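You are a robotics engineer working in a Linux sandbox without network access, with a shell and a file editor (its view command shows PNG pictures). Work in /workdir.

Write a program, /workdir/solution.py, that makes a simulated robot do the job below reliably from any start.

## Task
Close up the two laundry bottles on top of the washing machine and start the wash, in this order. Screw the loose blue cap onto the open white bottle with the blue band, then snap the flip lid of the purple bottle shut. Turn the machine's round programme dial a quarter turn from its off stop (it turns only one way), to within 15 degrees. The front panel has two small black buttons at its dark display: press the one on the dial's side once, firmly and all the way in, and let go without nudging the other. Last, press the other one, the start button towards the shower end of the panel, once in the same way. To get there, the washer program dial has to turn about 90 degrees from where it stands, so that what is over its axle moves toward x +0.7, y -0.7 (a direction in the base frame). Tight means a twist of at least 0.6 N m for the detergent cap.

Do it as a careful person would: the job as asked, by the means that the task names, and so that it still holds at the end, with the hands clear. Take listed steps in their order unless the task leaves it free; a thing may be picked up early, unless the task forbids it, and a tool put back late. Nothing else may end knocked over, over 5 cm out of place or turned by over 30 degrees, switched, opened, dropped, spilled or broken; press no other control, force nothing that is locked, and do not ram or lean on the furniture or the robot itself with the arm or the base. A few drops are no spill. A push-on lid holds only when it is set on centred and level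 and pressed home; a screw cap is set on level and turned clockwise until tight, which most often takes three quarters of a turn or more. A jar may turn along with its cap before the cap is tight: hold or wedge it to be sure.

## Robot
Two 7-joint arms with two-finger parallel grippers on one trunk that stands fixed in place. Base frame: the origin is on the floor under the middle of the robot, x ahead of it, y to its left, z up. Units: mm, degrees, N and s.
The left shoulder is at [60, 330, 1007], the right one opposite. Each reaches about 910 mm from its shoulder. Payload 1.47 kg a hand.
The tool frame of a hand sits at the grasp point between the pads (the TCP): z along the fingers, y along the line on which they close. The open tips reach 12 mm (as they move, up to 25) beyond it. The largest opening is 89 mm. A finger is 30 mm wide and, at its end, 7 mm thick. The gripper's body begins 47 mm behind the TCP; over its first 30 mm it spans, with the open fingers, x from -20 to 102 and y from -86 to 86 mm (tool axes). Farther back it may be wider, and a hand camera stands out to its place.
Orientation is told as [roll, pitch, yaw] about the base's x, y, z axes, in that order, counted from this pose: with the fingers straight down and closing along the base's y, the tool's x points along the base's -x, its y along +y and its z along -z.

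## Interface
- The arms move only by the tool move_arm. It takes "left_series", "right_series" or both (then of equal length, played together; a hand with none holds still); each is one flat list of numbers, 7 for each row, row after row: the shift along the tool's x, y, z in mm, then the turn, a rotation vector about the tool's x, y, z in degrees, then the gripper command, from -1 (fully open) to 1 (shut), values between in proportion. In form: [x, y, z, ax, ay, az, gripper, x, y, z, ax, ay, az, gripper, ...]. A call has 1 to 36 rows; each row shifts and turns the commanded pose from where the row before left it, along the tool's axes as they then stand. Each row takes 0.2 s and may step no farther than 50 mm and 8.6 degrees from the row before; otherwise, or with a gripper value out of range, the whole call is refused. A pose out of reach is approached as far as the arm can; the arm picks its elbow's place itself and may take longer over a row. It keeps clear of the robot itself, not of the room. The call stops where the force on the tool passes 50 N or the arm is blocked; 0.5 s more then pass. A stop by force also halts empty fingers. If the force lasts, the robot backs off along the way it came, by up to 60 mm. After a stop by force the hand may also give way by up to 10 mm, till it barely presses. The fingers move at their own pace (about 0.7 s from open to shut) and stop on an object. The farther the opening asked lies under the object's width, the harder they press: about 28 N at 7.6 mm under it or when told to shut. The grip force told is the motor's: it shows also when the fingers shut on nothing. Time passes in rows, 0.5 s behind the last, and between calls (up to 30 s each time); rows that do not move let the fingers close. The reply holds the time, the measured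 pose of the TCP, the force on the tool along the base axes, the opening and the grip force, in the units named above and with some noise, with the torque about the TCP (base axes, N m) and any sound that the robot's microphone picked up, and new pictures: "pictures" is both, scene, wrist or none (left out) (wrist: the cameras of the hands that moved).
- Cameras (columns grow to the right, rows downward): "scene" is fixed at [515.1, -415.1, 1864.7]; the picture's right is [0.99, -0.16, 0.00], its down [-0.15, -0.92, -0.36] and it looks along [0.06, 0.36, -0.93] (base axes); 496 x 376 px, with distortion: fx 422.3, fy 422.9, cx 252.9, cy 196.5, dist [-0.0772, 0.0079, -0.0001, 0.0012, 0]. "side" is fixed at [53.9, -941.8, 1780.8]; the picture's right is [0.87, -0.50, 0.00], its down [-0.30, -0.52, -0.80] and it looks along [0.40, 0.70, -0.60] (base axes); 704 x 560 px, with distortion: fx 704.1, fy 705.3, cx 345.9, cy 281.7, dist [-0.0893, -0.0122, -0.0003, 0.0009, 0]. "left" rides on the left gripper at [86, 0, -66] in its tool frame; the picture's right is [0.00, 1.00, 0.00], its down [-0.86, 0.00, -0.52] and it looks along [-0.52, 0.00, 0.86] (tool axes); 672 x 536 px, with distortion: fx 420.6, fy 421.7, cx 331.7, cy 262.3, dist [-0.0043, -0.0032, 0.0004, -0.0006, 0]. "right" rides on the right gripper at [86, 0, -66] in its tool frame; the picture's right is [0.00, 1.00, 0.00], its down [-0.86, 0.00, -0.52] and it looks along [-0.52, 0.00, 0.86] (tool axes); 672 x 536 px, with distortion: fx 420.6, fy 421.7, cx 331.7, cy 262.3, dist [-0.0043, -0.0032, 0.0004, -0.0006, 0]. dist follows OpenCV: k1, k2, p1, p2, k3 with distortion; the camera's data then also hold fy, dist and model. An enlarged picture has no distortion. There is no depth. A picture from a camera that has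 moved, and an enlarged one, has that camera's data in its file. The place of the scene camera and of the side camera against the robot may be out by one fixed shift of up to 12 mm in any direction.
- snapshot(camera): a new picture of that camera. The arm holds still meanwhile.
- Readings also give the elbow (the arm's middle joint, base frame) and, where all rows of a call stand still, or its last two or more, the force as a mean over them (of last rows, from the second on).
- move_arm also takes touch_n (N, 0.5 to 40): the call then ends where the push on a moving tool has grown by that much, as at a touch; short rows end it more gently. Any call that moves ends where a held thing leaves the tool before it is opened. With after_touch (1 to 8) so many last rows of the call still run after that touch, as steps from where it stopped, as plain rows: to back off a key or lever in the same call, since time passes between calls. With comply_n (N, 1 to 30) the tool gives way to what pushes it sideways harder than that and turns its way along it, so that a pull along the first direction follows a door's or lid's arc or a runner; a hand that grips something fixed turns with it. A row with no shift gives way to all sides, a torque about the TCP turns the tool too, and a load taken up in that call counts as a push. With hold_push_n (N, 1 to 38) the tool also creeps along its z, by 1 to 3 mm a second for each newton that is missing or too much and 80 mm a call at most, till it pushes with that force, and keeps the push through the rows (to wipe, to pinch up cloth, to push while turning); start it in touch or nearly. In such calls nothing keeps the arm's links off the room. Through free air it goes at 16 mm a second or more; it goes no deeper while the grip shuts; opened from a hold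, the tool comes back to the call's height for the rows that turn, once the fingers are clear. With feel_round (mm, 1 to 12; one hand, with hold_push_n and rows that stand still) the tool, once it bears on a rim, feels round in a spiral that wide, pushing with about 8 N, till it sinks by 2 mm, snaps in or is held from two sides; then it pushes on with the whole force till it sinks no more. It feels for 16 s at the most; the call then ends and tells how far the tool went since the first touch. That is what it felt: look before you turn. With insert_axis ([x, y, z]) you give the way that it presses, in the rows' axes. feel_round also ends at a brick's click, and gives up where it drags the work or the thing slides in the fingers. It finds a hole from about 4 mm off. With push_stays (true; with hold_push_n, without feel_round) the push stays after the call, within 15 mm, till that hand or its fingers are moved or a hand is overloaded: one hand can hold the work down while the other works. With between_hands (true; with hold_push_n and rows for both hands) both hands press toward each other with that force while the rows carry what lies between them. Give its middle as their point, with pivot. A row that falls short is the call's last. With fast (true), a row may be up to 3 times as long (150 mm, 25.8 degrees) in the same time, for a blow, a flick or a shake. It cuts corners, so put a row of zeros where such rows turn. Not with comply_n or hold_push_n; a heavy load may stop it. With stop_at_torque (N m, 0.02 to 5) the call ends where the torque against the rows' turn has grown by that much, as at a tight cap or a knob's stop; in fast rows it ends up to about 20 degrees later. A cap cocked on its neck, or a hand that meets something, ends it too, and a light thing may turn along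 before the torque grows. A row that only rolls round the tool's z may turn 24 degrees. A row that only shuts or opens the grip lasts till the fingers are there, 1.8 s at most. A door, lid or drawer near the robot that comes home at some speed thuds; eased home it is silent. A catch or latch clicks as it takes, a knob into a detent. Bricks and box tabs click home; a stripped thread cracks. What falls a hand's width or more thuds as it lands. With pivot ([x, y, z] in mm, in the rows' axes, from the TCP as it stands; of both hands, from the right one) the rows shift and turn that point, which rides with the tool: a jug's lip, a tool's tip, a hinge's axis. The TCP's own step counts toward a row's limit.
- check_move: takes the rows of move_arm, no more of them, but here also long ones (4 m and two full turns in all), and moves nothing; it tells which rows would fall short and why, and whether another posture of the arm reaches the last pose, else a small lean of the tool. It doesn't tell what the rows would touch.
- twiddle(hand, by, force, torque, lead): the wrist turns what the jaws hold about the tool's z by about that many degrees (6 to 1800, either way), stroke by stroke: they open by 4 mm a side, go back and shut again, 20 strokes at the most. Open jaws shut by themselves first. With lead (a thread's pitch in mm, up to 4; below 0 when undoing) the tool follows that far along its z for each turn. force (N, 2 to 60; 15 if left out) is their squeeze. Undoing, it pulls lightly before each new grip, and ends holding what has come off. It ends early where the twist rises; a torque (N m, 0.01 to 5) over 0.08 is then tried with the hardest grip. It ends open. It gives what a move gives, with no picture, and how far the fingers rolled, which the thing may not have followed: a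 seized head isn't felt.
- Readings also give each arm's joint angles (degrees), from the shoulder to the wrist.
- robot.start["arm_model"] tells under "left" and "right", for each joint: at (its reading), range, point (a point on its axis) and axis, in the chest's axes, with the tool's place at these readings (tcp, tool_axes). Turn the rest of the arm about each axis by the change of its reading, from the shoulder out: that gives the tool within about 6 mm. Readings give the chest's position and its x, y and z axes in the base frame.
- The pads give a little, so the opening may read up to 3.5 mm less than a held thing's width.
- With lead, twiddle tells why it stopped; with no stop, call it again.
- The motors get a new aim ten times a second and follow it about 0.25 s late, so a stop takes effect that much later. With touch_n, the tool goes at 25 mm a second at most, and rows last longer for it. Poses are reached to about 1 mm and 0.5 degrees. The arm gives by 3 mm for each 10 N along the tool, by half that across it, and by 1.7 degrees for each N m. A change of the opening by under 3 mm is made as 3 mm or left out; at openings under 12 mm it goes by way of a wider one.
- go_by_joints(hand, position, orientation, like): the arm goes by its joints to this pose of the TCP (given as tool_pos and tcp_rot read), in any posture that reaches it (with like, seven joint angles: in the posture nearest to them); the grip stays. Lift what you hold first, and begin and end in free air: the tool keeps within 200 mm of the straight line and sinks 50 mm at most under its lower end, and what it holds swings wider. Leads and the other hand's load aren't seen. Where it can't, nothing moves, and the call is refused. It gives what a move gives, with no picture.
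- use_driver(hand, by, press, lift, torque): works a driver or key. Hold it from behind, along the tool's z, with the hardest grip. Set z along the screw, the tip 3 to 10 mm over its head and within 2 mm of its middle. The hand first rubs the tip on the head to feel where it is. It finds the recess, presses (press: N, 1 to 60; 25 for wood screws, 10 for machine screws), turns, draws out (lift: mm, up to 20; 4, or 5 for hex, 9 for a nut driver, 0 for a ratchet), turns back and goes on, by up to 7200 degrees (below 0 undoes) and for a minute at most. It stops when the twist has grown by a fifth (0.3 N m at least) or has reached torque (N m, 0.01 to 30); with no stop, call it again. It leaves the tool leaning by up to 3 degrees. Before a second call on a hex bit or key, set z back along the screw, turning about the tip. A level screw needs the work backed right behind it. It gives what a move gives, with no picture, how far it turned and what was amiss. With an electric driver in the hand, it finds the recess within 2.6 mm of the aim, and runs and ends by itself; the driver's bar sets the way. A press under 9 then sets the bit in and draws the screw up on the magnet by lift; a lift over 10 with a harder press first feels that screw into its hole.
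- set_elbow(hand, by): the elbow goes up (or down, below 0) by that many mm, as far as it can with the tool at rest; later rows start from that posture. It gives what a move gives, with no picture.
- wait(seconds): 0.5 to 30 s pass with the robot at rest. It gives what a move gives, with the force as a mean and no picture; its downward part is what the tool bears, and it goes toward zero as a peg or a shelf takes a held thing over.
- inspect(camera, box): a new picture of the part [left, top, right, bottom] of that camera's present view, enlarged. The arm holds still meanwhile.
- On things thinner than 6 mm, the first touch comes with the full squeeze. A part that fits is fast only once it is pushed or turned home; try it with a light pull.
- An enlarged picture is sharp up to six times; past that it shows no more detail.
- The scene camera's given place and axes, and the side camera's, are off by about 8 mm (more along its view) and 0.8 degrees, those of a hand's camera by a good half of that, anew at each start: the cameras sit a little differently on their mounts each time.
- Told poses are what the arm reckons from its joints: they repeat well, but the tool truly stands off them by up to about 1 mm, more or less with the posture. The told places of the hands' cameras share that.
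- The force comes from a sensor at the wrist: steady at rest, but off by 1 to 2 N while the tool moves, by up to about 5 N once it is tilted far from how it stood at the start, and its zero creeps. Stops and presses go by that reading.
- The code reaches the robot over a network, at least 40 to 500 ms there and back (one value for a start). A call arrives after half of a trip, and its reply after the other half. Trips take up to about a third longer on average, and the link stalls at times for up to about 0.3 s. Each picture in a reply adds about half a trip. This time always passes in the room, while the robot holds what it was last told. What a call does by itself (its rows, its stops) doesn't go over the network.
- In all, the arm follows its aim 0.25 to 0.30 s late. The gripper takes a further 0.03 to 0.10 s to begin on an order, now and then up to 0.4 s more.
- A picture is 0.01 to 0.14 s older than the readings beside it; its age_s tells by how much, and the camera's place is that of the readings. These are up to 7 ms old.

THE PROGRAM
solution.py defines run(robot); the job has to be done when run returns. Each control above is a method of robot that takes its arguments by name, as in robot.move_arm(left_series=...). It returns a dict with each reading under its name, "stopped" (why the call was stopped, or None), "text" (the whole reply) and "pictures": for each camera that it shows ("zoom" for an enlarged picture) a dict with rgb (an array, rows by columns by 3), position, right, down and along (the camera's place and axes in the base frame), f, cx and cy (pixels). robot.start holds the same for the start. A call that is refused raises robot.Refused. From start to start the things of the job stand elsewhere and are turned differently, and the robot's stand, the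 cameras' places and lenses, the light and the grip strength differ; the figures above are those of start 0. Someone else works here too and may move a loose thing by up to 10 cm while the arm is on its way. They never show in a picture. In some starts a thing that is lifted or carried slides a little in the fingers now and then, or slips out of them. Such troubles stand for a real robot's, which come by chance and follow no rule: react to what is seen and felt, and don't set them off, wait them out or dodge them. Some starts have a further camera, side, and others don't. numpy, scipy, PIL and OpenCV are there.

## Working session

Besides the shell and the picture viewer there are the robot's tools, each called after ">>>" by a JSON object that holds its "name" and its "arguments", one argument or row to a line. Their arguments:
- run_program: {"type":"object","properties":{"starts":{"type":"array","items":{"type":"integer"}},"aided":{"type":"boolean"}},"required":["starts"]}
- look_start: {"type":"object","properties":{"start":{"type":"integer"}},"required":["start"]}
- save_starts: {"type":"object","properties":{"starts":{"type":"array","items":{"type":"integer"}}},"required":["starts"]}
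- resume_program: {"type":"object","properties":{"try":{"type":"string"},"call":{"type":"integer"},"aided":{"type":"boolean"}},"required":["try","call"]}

Start 0 reads:
time: 0.0
left_tool_pos: [459.3, 54.1, 1229.8]
left_tcp_rot: [0.0, 0.0, 0.0]
left_ft_force: [0.0, 0.0, 0.0]
left_ft_torque: [0.0, 0.0, 0.0]
left_grip_width: 89.0
left_gripper_force: 0.0
left_joint angles: [23.0, 13.6, 16.0, 55.5, -4.0, 111.3, -143.0]
left_elbow: [162.7, 271.1, 1280.0]
right_tool_pos: [334.6, -203.3, 1229.6]
right_tcp_rot: [0.0, -0.1, 0.0]
right_ft_force: [0.0, 0.0, 0.0]
right_ft_torque: [0.0, 0.0, 0.0]
right_grip_width: 89.0
right_gripper_force: 0.0
right_joint angles: [73.8, -30.7, -28.2, 95.7, -15.0, 111.1, -136.5]
right_elbow: [53.1, -442.1, 1283.1]
chest position: [-0.0, 0.1, 1007.1]
chest axes: [[1.0, 0.0002, 0.0], [-0.0002, 1.0, 0.0], [0.0, 0.0, 1.0]]
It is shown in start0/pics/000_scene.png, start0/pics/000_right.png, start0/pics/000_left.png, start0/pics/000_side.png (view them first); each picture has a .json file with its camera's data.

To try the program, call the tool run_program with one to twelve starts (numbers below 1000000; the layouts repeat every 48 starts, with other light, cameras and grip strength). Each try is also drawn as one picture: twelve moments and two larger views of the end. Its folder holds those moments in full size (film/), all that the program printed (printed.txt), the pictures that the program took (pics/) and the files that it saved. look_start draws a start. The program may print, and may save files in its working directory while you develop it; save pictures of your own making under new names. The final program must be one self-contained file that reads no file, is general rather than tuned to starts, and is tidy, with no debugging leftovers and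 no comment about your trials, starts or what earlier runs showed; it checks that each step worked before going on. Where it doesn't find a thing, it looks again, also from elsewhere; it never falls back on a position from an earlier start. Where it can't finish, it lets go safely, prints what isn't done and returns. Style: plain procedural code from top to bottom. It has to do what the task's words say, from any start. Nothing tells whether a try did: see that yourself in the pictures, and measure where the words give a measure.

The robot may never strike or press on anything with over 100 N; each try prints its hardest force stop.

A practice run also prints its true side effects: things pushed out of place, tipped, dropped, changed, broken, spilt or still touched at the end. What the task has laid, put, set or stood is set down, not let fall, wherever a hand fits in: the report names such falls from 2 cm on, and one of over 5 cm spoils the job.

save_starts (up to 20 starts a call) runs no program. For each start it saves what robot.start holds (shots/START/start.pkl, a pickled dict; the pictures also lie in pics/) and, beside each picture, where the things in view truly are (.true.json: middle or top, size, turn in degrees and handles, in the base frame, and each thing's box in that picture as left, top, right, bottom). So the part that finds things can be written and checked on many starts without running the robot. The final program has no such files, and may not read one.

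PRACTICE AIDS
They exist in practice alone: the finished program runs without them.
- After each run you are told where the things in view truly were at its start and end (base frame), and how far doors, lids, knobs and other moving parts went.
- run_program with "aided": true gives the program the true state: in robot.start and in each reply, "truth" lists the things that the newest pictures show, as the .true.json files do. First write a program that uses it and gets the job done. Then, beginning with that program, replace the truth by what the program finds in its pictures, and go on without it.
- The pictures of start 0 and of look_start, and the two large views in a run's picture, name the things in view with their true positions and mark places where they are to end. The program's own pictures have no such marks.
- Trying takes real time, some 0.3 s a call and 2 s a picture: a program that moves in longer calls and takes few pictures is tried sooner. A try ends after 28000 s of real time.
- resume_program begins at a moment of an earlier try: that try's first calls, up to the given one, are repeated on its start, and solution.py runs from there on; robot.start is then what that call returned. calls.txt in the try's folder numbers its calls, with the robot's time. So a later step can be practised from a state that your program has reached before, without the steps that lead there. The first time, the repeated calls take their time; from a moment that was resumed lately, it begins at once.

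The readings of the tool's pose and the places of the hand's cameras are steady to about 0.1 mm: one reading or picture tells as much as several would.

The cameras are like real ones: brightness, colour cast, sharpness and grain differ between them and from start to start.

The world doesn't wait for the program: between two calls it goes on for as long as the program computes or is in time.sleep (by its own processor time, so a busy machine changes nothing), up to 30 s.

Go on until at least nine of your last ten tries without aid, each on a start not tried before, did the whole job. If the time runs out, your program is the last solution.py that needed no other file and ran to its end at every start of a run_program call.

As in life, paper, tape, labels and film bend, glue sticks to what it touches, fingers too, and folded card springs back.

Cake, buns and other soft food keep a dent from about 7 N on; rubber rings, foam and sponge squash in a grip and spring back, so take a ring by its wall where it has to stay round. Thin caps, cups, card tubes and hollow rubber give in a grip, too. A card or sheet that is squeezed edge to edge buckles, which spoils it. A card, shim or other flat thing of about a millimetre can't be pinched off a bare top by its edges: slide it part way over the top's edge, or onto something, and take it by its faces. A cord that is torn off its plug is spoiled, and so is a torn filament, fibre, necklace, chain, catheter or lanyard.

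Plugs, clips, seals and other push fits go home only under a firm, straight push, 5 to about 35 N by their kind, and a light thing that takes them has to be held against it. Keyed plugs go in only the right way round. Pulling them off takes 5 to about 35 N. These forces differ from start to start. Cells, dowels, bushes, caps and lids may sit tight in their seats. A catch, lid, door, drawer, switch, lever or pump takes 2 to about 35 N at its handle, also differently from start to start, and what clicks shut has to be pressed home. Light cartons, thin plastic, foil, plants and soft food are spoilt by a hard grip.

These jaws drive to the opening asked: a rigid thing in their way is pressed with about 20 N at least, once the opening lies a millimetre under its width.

```bash
cd /workdir; ls -laR . | head -60; cat start0/pics/*.json; nproc; free -g; python3 -c "import cv2, numpy, scipy; print(cv2.__version__, numpy.__version__, scipy.__version__)"; pip list 2>/dev/null
```

```text
.:
total 16
drwxr-xr-x  4 agent agent 4096 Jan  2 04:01 .
drwxr-xr-x 22 root  root  4096 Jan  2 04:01 ..
drwxr-xr-x  2 agent agent 4096 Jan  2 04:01 pics
drwxr-xr-x  3 agent agent 4096 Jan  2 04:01 start0

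./pics:
total 8
drwxr-xr-x 2 agent agent 4096 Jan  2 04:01 .
drwxr-xr-x 4 agent agent 4096 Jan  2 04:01 ..

./start0:
total 12
drwxr-xr-x 3 agent agent 4096 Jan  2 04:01 .
drwxr-xr-x 4 agent agent 4096 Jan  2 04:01 ..
drwxr-xr-x 2 agent agent 4096 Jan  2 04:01 pics

./start0/pics:
total 1912
drwxr-xr-x 2 agent agent   4096 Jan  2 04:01 .
drwxr-xr-x 3 agent agent   4096 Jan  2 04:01 ..
-rw-r--r-- 1 agent agent    269 Jan  1  1970 000_left.json
-rw-r--r-- 1 agent agent 489457 Jan  1  1970 000_left.png
-rw-r--r-- 1 agent agent    276 Jan  1  1970 000_right.json
-rw-r--r-- 1 agent agent 531685 Jan  1  1970 000_right.png
-rw-r--r-- 1 agent agent    273 Jan  1  1970 000_scene.json
-rw-r--r-- 1 agent agent 328146 Jan  1  1970 000_scene.png
-rw-r--r-- 1 agent agent    275 Jan  1  1970 000_side.json
-rw-r--r-- 1 agent agent 575274 Jan  1  1970 000_side.png
{"position": [372.5, 53.7, 1296.7], "right": [0.0003, 1.0, -0.0006], "down": [0.8556, 0.0, 0.5177], "along": [0.5177, -0.0006, -0.8556], "f": 420.6, "cx": 331.7, "cy": 262.3, "fy": 421.7, "dist": [-0.0043, -0.0032, 0.0004, -0.0006, 0], "model": "radial", "age_s": 0.04}{"position": [248.1, -203.1, 1295.5], "right": [0.0004, 1.0, -0.0004], "down": [0.8553, -0.0002, 0.5182], "along": [0.5182, -0.0005, -0.8553], "f": 420.6, "cx": 331.7, "cy": 262.3, "fy": 421.7, "dist": [-0.0043, -0.0032, 0.0004, -0.0006, 0], "model": "radial", "age_s": 0.039}{"position": [515.1, -415.1, 1864.7], "right": [0.987, -0.161, 0.0], "down": [-0.1499, -0.9189, -0.3649], "along": [0.0587, 0.3602, -0.931], "f": 422.3, "cx": 252.9, "cy": 196.5, "fy": 422.9, "dist": [-0.0772, 0.0079, -0.0001, 0.0012, 0], "model": "radial", "age_s": 0.044}{"position": [53.9, -941.8, 1780.8], "right": [0.8672, -0.498, 0.0], "down": [-0.2972, -0.5175, -0.8024], "along": [0.3996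, 0.6958, -0.5968], "f": 704.1, "cx": 345.9, "cy": 281.7, "fy": 705.3, "dist": [-0.0893, -0.0122, -0.0003, 0.0009, 0], "model": "radial", "age_s": 0.043}2
               total        used        free      shared  buff/cache   available
Mem:               3           0           3           0           0           3
Swap:              0           0           0
4.12.0 2.3.5 1.16.1
```

View /workdir/start0/pics/000_scene.png

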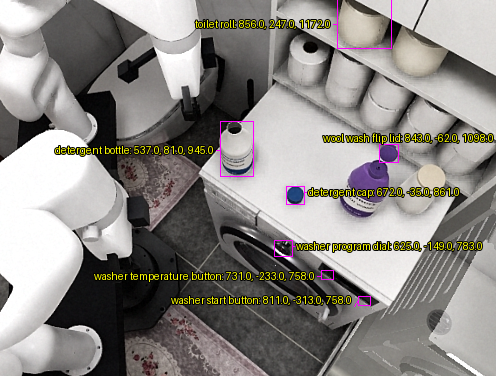

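View /workdir/start0/pics/000_side.png

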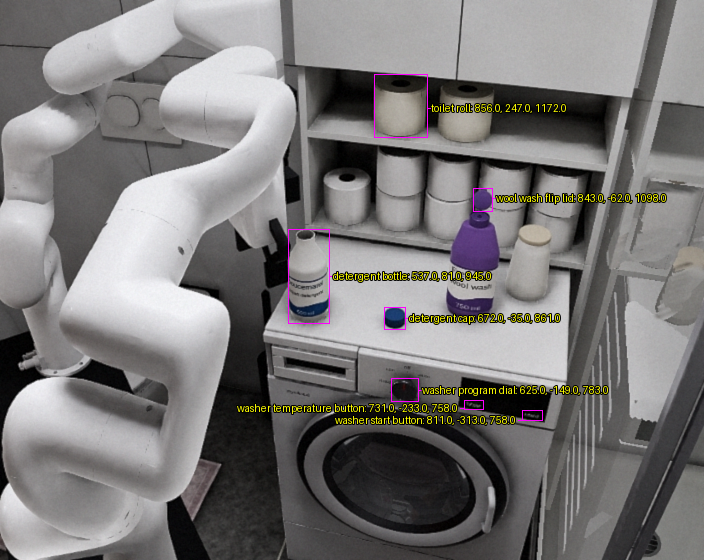

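View /workdir/start0/pics/000_left.png

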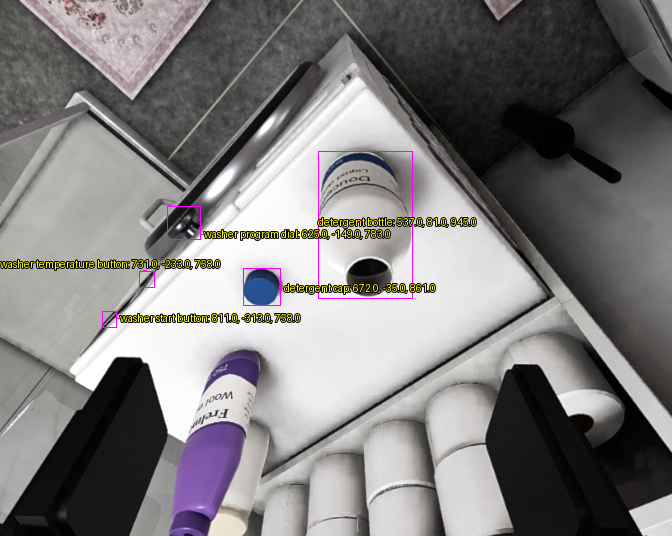

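View /workdir/start0/pics/000_right.png

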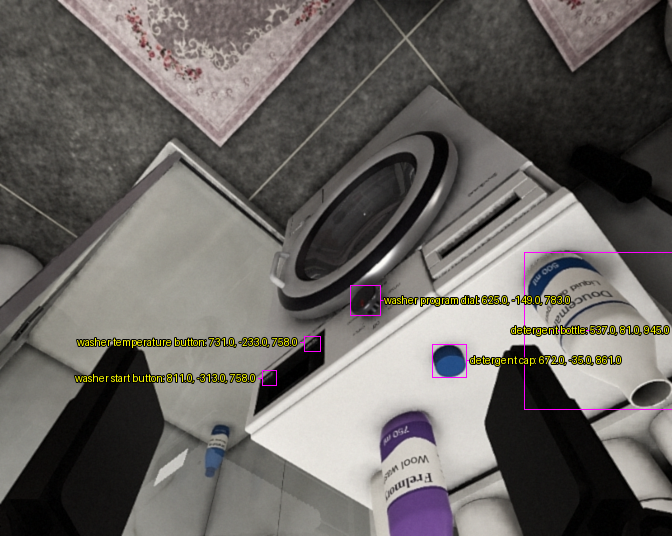

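>>> {"name": "save_starts", "arguments": {
  "starts": [0,1,2,3,4,5,6,7,8,9,10,11,12,13,14,15,16,17,18,19]
}}

```text
shots/0: start.pkl, pics/000_scene.true.json, pics/000_right.true.json, pics/000_left.true.json, pics/000_side.true.json
shots/1: start.pkl, pics/000_scene.true.json, pics/000_right.true.json, pics/000_left.true.json, pics/000_side.true.json
shots/2: start.pkl, pics/000_scene.true.json, pics/000_right.true.json, pics/000_left.true.json, pics/000_side.true.json
shots/3: start.pkl, pics/000_scene.true.json, pics/000_right.true.json, pics/000_left.true.json, pics/000_side.true.json
shots/4: start.pkl, pics/000_scene.true.json, pics/000_right.true.json, pics/000_left.true.json, pics/000_side.true.json
shots/5: start.pkl, pics/000_scene.true.json, pics/000_right.true.json, pics/000_left.true.json, pics/000_side.true.json
shots/6: start.pkl, pics/000_scene.true.json, pics/000_right.true.json, pics/000_left.true.json, pics/000_side.true.json
shots/7: start.pkl, pics/000_scene.true.json, pics/000_right.true.json, pics/000_left.true.json, pics/000_side.true.json
shots/8: start.pkl, pics/000_scene.true.json, pics/000_right.true.json, pics/000_left.true.json, pics/000_side.true.json
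shots/9: start.pkl, pics/000_scene.true.json, pics/000_right.true.json, pics/000_left.true.json, pics/000_side.true.json
shots/10: start.pkl, pics/000_scene.true.json, pics/000_right.true.json, pics/000_left.true.json, pics/000_side.true.json
shots/11: start.pkl, pics/000_scene.true.json, pics/000_right.true.json, pics/000_left.true.json, pics/000_side.true.json
shots/12: start.pkl, pics/000_scene.true.json, pics/000_right.true.json, pics/000_left.true.json, pics/000_side.true.json
shots/13: start.pkl, pics/000_scene.true.json, pics/000_right.true.json, pics/000_left.true.json, pics/000_side.true.json
shots/14: start.pkl, pics/000_scene.true.json, pics/000_right.true.json, pics/000_left.true.json, pics/000_side.true.json
shots/15: start.pkl, pics/000_scene.true.json, pics/000_right.true.json, pics/000_left.true.json, pics/000_side.true.json
shots/16: start.pkl, pics/000_scene.true.json, pics/000_right.true.json, pics/000_left.true.json, pics/000_side.true.json
shots/17: start.pkl, pics/000_scene.true.json, pics/000_right.true.json, pics/000_left.true.json, pics/000_side.true.json
shots/18: start.pkl, pics/000_scene.true.json, pics/000_right.true.json, pics/000_left.true.json, pics/000_side.true.json
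shots/19: start.pkl, pics/000_scene.true.json, pics/000_right.true.json, pics/000_left.true.json, pics/000_side.true.json
```

```bash
cd /workdir; ls -R shots/0 shots/1; for c in scene right left side; do cat shots/0/pics/000_$c.true.json; echo; done; python3 -c "
import pickle
d=pickle.load(open('shots/0/start.pkl','rb'))
for k,v in d.items():
    if k=='pictures':
        for c,p in v.items(): print(c,{a:(b if a!='rgb' else b.shape) for a,b in p.items()})
    else: print(k,':',v)
"
```

```text
shots/0:
pics
start.pkl

shots/0/pics:
000_left.json
000_left.png
000_left.true.json
000_right.json
000_right.png
000_right.true.json
000_scene.json
000_scene.png
000_scene.true.json
000_side.json
000_side.png
000_side.true.json

shots/1:
pics
start.pkl

shots/1/pics:
000_left.json
000_left.png
000_left.true.json
000_right.json
000_right.png
000_right.true.json
000_scene.json
000_scene.png
000_scene.true.json
000_side.json
000_side.png
000_side.true.json
{"time_s": 0.0, "things": [{"name": "detergent bottle", "centre": [537.0, 81.0, 945.0], "size": [80.0, 80.0, 190.0], "yaw": -37.0, "tilt": 0, "foot_top_z": [850.0, 1040.0], "box": [220, 121, 253, 176]}, {"name": "wool wash flip lid", "centre": [843.0, -62.0, 1098.0], "handles": [[850.0, -55.0, 1113.0]], "moves": "turns", "axis": [-0.71, 0.71, 0.0], "pivot": [834.0, -71.0, 1083.0], "now": 120.0, "shut_open": [0.0, 150.0], "box": [379, 144, 398, 162]}, {"name": "washer program dial", "centre": [625.0, -149.0, 783.0], "handles": [[622.0, -152.0, 783.0]], "moves": "turns", "axis": [0.71, 0.71, 0.0], "pivot": [637.0, -136.0, 783.0], "now": 0.0, "shut_open": [0.0, 310.0], "box": [274, 240, 292, 256]}, {"name": "washer temperature button", "centre": [731.0, -233.0, 758.0], "handles": [[730.0, -234.0, 758.0]], "moves": "slides", "axis":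 [0.71, 0.71, 0.0], "now": -0.0, "shut_open": [0.0, 3.0], "box": [321, 270, 333, 279]}, {"name": "washer start button", "centre": [811.0, -313.0, 758.0], "handles": [[810.0, -314.0, 758.0]], "moves": "slides", "axis": [0.71, 0.71, 0.0], "now": -0.0, "shut_open": [0.0, 3.0], "box": [358, 296, 370, 305]}, {"name": "detergent cap", "centre": [672.0, -35.0, 861.0], "size": [43.0, 42.0, 22.0], "yaw": -135.0, "tilt": 0, "foot_top_z": [850.0, 872.0], "box": [286, 186, 304, 204]}, {"name": "toilet roll", "centre": [856.0, 247.0, 1172.0], "size": [111.0, 96.0, 98.0], "yaw": -72.0, "tilt": 0, "foot_top_z": [1123.0, 1221.0], "box": [337, -5, 391, 48]}]}
{"time_s": 0.0, "things": [{"name": "detergent bottle", "centre": [537.0, 81.0, 945.0], "size": [80.0, 80.0, 190.0], "yaw": -37.0, "tilt": 0, "foot_top_z": [850.0, 1040.0], "box": [524, 252, 673, 409]}, {"name": "wool wash flip lid", "centre": [843.0, -62.0, 1098.0], "handles": [[850.0, -55.0, 1113.0]], "moves": "turns", "axis": [-0.71, 0.71, 0.0], "pivot": [834.0, -71.0, 1083.0], "now": 120.0, "shut_open": [0.0, 150.0]}, {"name": "washer program dial", "centre": [625.0, -149.0, 783.0], "handles": [[622.0, -152.0, 783.0]], "moves": "turns", "axis": [0.71, 0.71, 0.0], "pivot": [637.0, -136.0, 783.0], "now": 0.0, "shut_open": [0.0, 310.0], "box": [350, 285, 380, 315]}, {"name": "washer temperature button", "centre": [731.0, -233.0, 758.0], "handles": [[730.0, -234.0, 758.0]], "moves": "slides", "axis": [0.71, 0.71, 0.0], "now": -0.0, "shut_open": [0.0, 3.0], "box": [304, 336, 320, 351]}, {"name": "washer start button", "centre": [811.0, -313.0, 758.0], "handles": [[810.0, -314.0, 758.0]], "moves": "slides", "axis": [0.71, 0.71, 0.0], "now": -0.0, "shut_open": [0.0, 3.0], "box": [262, 370, 276, 385]}, {"name": "detergent cap", "centre":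 [672.0, -35.0, 861.0], "size": [43.0, 42.0, 22.0], "yaw": -135.0, "tilt": 0, "foot_top_z": [850.0, 872.0], "box": [432, 344, 466, 377]}, {"name": "toilet roll", "centre": [856.0, 247.0, 1172.0], "size": [111.0, 96.0, 98.0], "yaw": -72.0, "tilt": 0, "foot_top_z": [1123.0, 1221.0]}]}
{"time_s": 0.0, "things": [{"name": "detergent bottle", "centre": [537.0, 81.0, 945.0], "size": [80.0, 80.0, 190.0], "yaw": -37.0, "tilt": 0, "foot_top_z": [850.0, 1040.0], "box": [318, 151, 412, 298]}, {"name": "wool wash flip lid", "centre": [843.0, -62.0, 1098.0], "handles": [[850.0, -55.0, 1113.0]], "moves": "turns", "axis": [-0.71, 0.71, 0.0], "pivot": [834.0, -71.0, 1083.0], "now": 120.0, "shut_open": [0.0, 150.0]}, {"name": "washer program dial", "centre": [625.0, -149.0, 783.0], "handles": [[622.0, -152.0, 783.0]], "moves": "turns", "axis": [0.71, 0.71, 0.0], "pivot": [637.0, -136.0, 783.0], "now": 0.0, "shut_open": [0.0, 310.0], "box": [167, 206, 200, 239]}, {"name": "washer temperature button", "centre": [731.0, -233.0, 758.0], "handles": [[730.0, -234.0, 758.0]], "moves": "slides", "axis": [0.71, 0.71, 0.0], "now": -0.0, "shut_open": [0.0, 3.0], "box": [139, 271, 154, 287]}, {"name": "washer start button", "centre": [811.0, -313.0, 758.0], "handles": [[810.0, -314.0, 758.0]], "moves": "slides", "axis": [0.71, 0.71, 0.0], "now": -0.0, "shut_open": [0.0, 3.0], "box": [102, 311, 116, 327]}, {"name": "detergent cap", "centre": [672.0, -35.0, 861.0], "size": [43.0, 42.0, 22.0], "yaw": -135.0, "tilt": 0, "foot_top_z": [850.0, 872.0], "box": [243, 268, 280, 305]}, {"name": "toilet roll", "centre": [856.0, 247.0, 1172.0], "size": [111.0, 96.0, 98.0], "yaw": -72.0, "tilt": 0, "foot_top_z": [1123.0, 1221.0]}]}
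{"time_s": 0.0, "things": [{"name": "detergent bottle", "centre": [537.0, 81.0, 945.0], "size": [80.0, 80.0, 190.0], "yaw": -37.0, "tilt": 0, "foot_top_z": [850.0, 1040.0], "box": [288, 229, 329, 323]}, {"name": "wool wash flip lid", "centre": [843.0, -62.0, 1098.0], "handles": [[850.0, -55.0, 1113.0]], "moves": "turns", "axis": [-0.71, 0.71, 0.0], "pivot": [834.0, -71.0, 1083.0], "now": 120.0, "shut_open": [0.0, 150.0], "box": [473, 188, 492, 211]}, {"name": "washer program dial", "centre": [625.0, -149.0, 783.0], "handles": [[622.0, -152.0, 783.0]], "moves": "turns", "axis": [0.71, 0.71, 0.0], "pivot": [637.0, -136.0, 783.0], "now": 0.0, "shut_open": [0.0, 310.0], "box": [391, 378, 418, 401]}, {"name": "washer temperature button", "centre": [731.0, -233.0, 758.0], "handles": [[730.0, -234.0, 758.0]], "moves": "slides", "axis": [0.71, 0.71, 0.0], "now": -0.0, "shut_open": [0.0, 3.0], "box": [464, 400, 483, 409]}, {"name": "washer start button", "centre": [811.0, -313.0, 758.0], "handles": [[810.0, -314.0, 758.0]], "moves": "slides", "axis": [0.71, 0.71, 0.0], "now": -0.0, "shut_open": [0.0, 3.0], "box": [522, 410, 542, 420]}, {"name": "detergent cap", "centre": [672.0, -35.0, 861.0], "size": [43.0, 42.0, 22.0], "yaw": -135.0, "tilt": 0, "foot_top_z": [850.0, 872.0], "box": [384, 307, 405, 329]}, {"name": "toilet roll", "centre": [856.0, 247.0, 1172.0], "size": [111.0, 96.0, 98.0], "yaw": -72.0, "tilt": 0, "foot_top_z": [1123.0, 1221.0], "box": [374, 74, 427, 137]}]}
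stopped : None
text : time: 0.0
left_tool_pos: [459.3, 54.1, 1229.8]
left_tcp_rot: [0.0, 0.0, 0.0]
left_ft_force: [0.0, 0.0, 0.0]
left_ft_torque: [0.0, 0.0, 0.0]
left_grip_width: 89.0
left_gripper_force: 0.0
left_joint angles: [23.0, 13.6, 16.0, 55.5, -4.0, 111.3, -143.0]
left_elbow: [162.7, 271.1, 1280.0]
right_tool_pos: [334.6, -203.3, 1229.6]
right_tcp_rot: [0.0, -0.1, 0.0]
right_ft_force: [0.0, 0.0, 0.0]
right_ft_torque: [0.0, 0.0, 0.0]
right_grip_width: 89.0
right_gripper_force: 0.0
right_joint angles: [73.8, -30.7, -28.2, 95.7, -15.0, 111.1, -136.5]
right_elbow: [53.1, -442.1, 1283.1]
chest position: [-0.0, 0.1, 1007.1]
chest axes: [[1.0, 0.0002, 0.0], [-0.0002, 1.0, 0.0], [0.0, 0.0, 1.0]]
time : 0.0
left_tool_pos : [459.3, 54.1, 1229.8]
left_tcp_rot : [0.0, 0.0, 0.0]
left_ft_force : [0.0, 0.0, 0.0]
left_ft_torque : [0.0, 0.0, 0.0]
left_grip_width : 89.0
left_gripper_force : 0.0
left_joint angles : [23.0, 13.6, 16.0, 55.5, -4.0, 111.3, -143.0]
left_elbow : [162.7, 271.1, 1280.0]
right_tool_pos : [334.6, -203.3, 1229.6]
right_tcp_rot : [0.0, -0.1, 0.0]
right_ft_force : [0.0, 0.0, 0.0]
right_ft_torque : [0.0, 0.0, 0.0]
right_grip_width : 89.0
right_gripper_force : 0.0
right_joint angles : [73.8, -30.7, -28.2, 95.7, -15.0, 111.1, -136.5]
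right_elbow : [53.1, -442.1, 1283.1]
chest position : [-0.0, 0.1, 1007.1]
chest axes : [[1.0, 0.0002, 0.0], [-0.0002, 1.0, 0.0], [0.0, 0.0, 1.0]]
scene {'position': array([ 515.1, -415.1, 1864.7]), 'right': array([ 0.987, -0.161,  0.   ]), 'down': array([-0.1499, -0.9189, -0.3649]), 'along': array([ 0.0587,  0.3602, -0.931 ]), 'f': 422.3, 'cx': 252.9, 'cy': 196.5, 'fy': 422.9, 'dist': array([-0.0772,  0.0079, -0.0001,  0.0012,  0.    ]), 'model': 'radial', 'age_s': 0.044, 'rgb': (376, 496, 3)}
right {'position': array([ 248.1, -203.1, 1295.5]), 'right': array([ 4.e-04,  1.e+00, -4.e-04]), 'down': array([ 8.553e-01, -2.000e-04,  5.182e-01]), 'along': array([ 5.182e-01, -5.000e-04, -8.553e-01]), 'f': 420.6, 'cx': 331.7, 'cy': 262.3, 'fy': 421.7, 'dist': array([-0.0043, -0.0032,  0.0004, -0.0006,  0.    ]), 'model': 'radial', 'age_s': 0.039, 'rgb': (536, 672, 3)}
left {'position': array([ 372.5,   53.7, 1296.7]), 'right': array([ 3.e-04,  1.e+00, -6.e-04]), 'down': array([0.8556, 0.    , 0.5177]), 'along': array([ 5.177e-01, -6.000e-04, -8.556e-01]), 'f': 420.6, 'cx': 331.7, 'cy': 262.3, 'fy': 421.7, 'dist': array([-0.0043, -0.0032,  0.0004, -0.0006,  0.    ]), 'model': 'radial', 'age_s': 0.04, 'rgb': (536, 672, 3)}
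side {'position': array([  53.9, -941.8, 1780.8]), 'right': array([ 0.8672, -0.498 ,  0.    ]), 'down': array([-0.2972, -0.5175, -0.8024]), 'along': array([ 0.3996,  0.6958, -0.5968]), 'f': 704.1, 'cx': 345.9, 'cy': 281.7, 'fy': 705.3, 'dist': array([-0.0893, -0.0122, -0.0003,  0.0009,  0.    ]), 'model': 'radial', 'age_s': 0.043, 'rgb': (560, 704, 3)}
arm_model : {'left': {'at': [22.96, 13.63, 15.99, 55.49, -4.02, 111.32, -142.97], 'range': [[-175.0, 175.0], [-116.0, 118.0], [-175.0, 175.0], [-3.0, 181.0], [-175.0, 175.0], [-95.0, 178.0], [-175.0, 175.0]], 'point': [[60.0, 330.0, 0.0], [60.0, 330.0, 0.0], [123.6, 303.1, 284.7], [163.1, 270.6, 272.9], [398.5, 99.6, 469.5], [398.5, 99.6, 469.5], [459.2, 53.8, 372.5]], 'axis': [[0.0, 0.0, -1.0], [0.3902, 0.9207, 0.0], [-0.217, 0.092, -0.9718], [0.6215, 0.7807, -0.0649], [-0.7432, 0.5614, -0.3638], [0.6026, 0.798, 0.0004], [-0.0004, -0.0002, 1.0]], 'slides': [False, False, False, False, False, False, False], 'tcp': [459.2, 53.8, 222.7], 'tool_axes': [[-1.0, 0.0004, -0.0004], [0.0004, 1.0, 0.0002], [0.0004, 0.0002, -1.0]]}, 'right': {'at': [73.78, -30.67, -28.25, 95.71, -15.02, 111.13, -136.53], 'range': [[-175.0, 175.0], [-116.0, 118.0], [-175.0, 175.0], [-3.0, 181.0], [-175.0, 175.0], [-95.0, 178.0], [-175.0, 175.0]], 'point': [[60.0, -330.0, 0.0], [60.0, -330.0, 0.0], [18.3, -473.5, 252.0], [53.2, -442.3, 275.6], [279.2, -255.9, 469.2], [279.2, -255.9, 469.2], [334.5, -203.5, 372.3]], 'axis': [[0.0, 0.0, 1.0], [-0.9602, 0.2793, 0.0], [-0.1425, -0.4898, 0.8601], [-0.7322, 0.6369, 0.2414], [0.6769, 0.6411, 0.3616], [-0.6876, 0.7261, -0.0001], [0.001, 0.0007, -1.0]], 'slides': [False, False, False, False, False, False, False], 'tcp': [334.6, -203.4, 222.5], 'tool_axes': [[-1.0, 0.0006, -0.001], [0.0006, 1.0, 0.0007], [0.001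, 0.0007, -1.0]]}}
```

>>> {"name": "save_starts", "arguments": {
  "starts": [20,21,22,23,24,25,26,27,28,29,30,31,32,33,34,35]
}}

```text
shots/20: start.pkl, pics/000_scene.true.json, pics/000_right.true.json, pics/000_left.true.json, pics/000_side.true.json
shots/21: start.pkl, pics/000_scene.true.json, pics/000_right.true.json, pics/000_left.true.json, pics/000_side.true.json
shots/22: start.pkl, pics/000_scene.true.json, pics/000_right.true.json, pics/000_left.true.json, pics/000_side.true.json
shots/23: start.pkl, pics/000_scene.true.json, pics/000_right.true.json, pics/000_left.true.json, pics/000_side.true.json
shots/24: start.pkl, pics/000_scene.true.json, pics/000_right.true.json, pics/000_left.true.json, pics/000_side.true.json
shots/25: start.pkl, pics/000_scene.true.json, pics/000_right.true.json, pics/000_left.true.json, pics/000_side.true.json
shots/26: start.pkl, pics/000_scene.true.json, pics/000_right.true.json, pics/000_left.true.json, pics/000_side.true.json
shots/27: start.pkl, pics/000_scene.true.json, pics/000_right.true.json, pics/000_left.true.json, pics/000_side.true.json
shots/28: start.pkl, pics/000_scene.true.json, pics/000_right.true.json, pics/000_left.true.json, pics/000_side.true.json
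shots/29: start.pkl, pics/000_scene.true.json, pics/000_right.true.json, pics/000_left.true.json, pics/000_side.true.json
shots/30: start.pkl, pics/000_scene.true.json, pics/000_right.true.json, pics/000_left.true.json, pics/000_side.true.json
shots/31: start.pkl, pics/000_scene.true.json, pics/000_right.true.json, pics/000_left.true.json, pics/000_side.true.json
shots/32: start.pkl, pics/000_scene.true.json, pics/000_right.true.json, pics/000_left.true.json, pics/000_side.true.json
shots/33: start.pkl, pics/000_scene.true.json, pics/000_right.true.json, pics/000_left.true.json, pics/000_side.true.json
shots/34: start.pkl, pics/000_scene.true.json, pics/000_right.true.json, pics/000_left.true.json, pics/000_side.true.json
shots/35: start.pkl, pics/000_scene.true.json, pics/000_right.true.json, pics/000_left.true.json, pics/000_side.true.json
```

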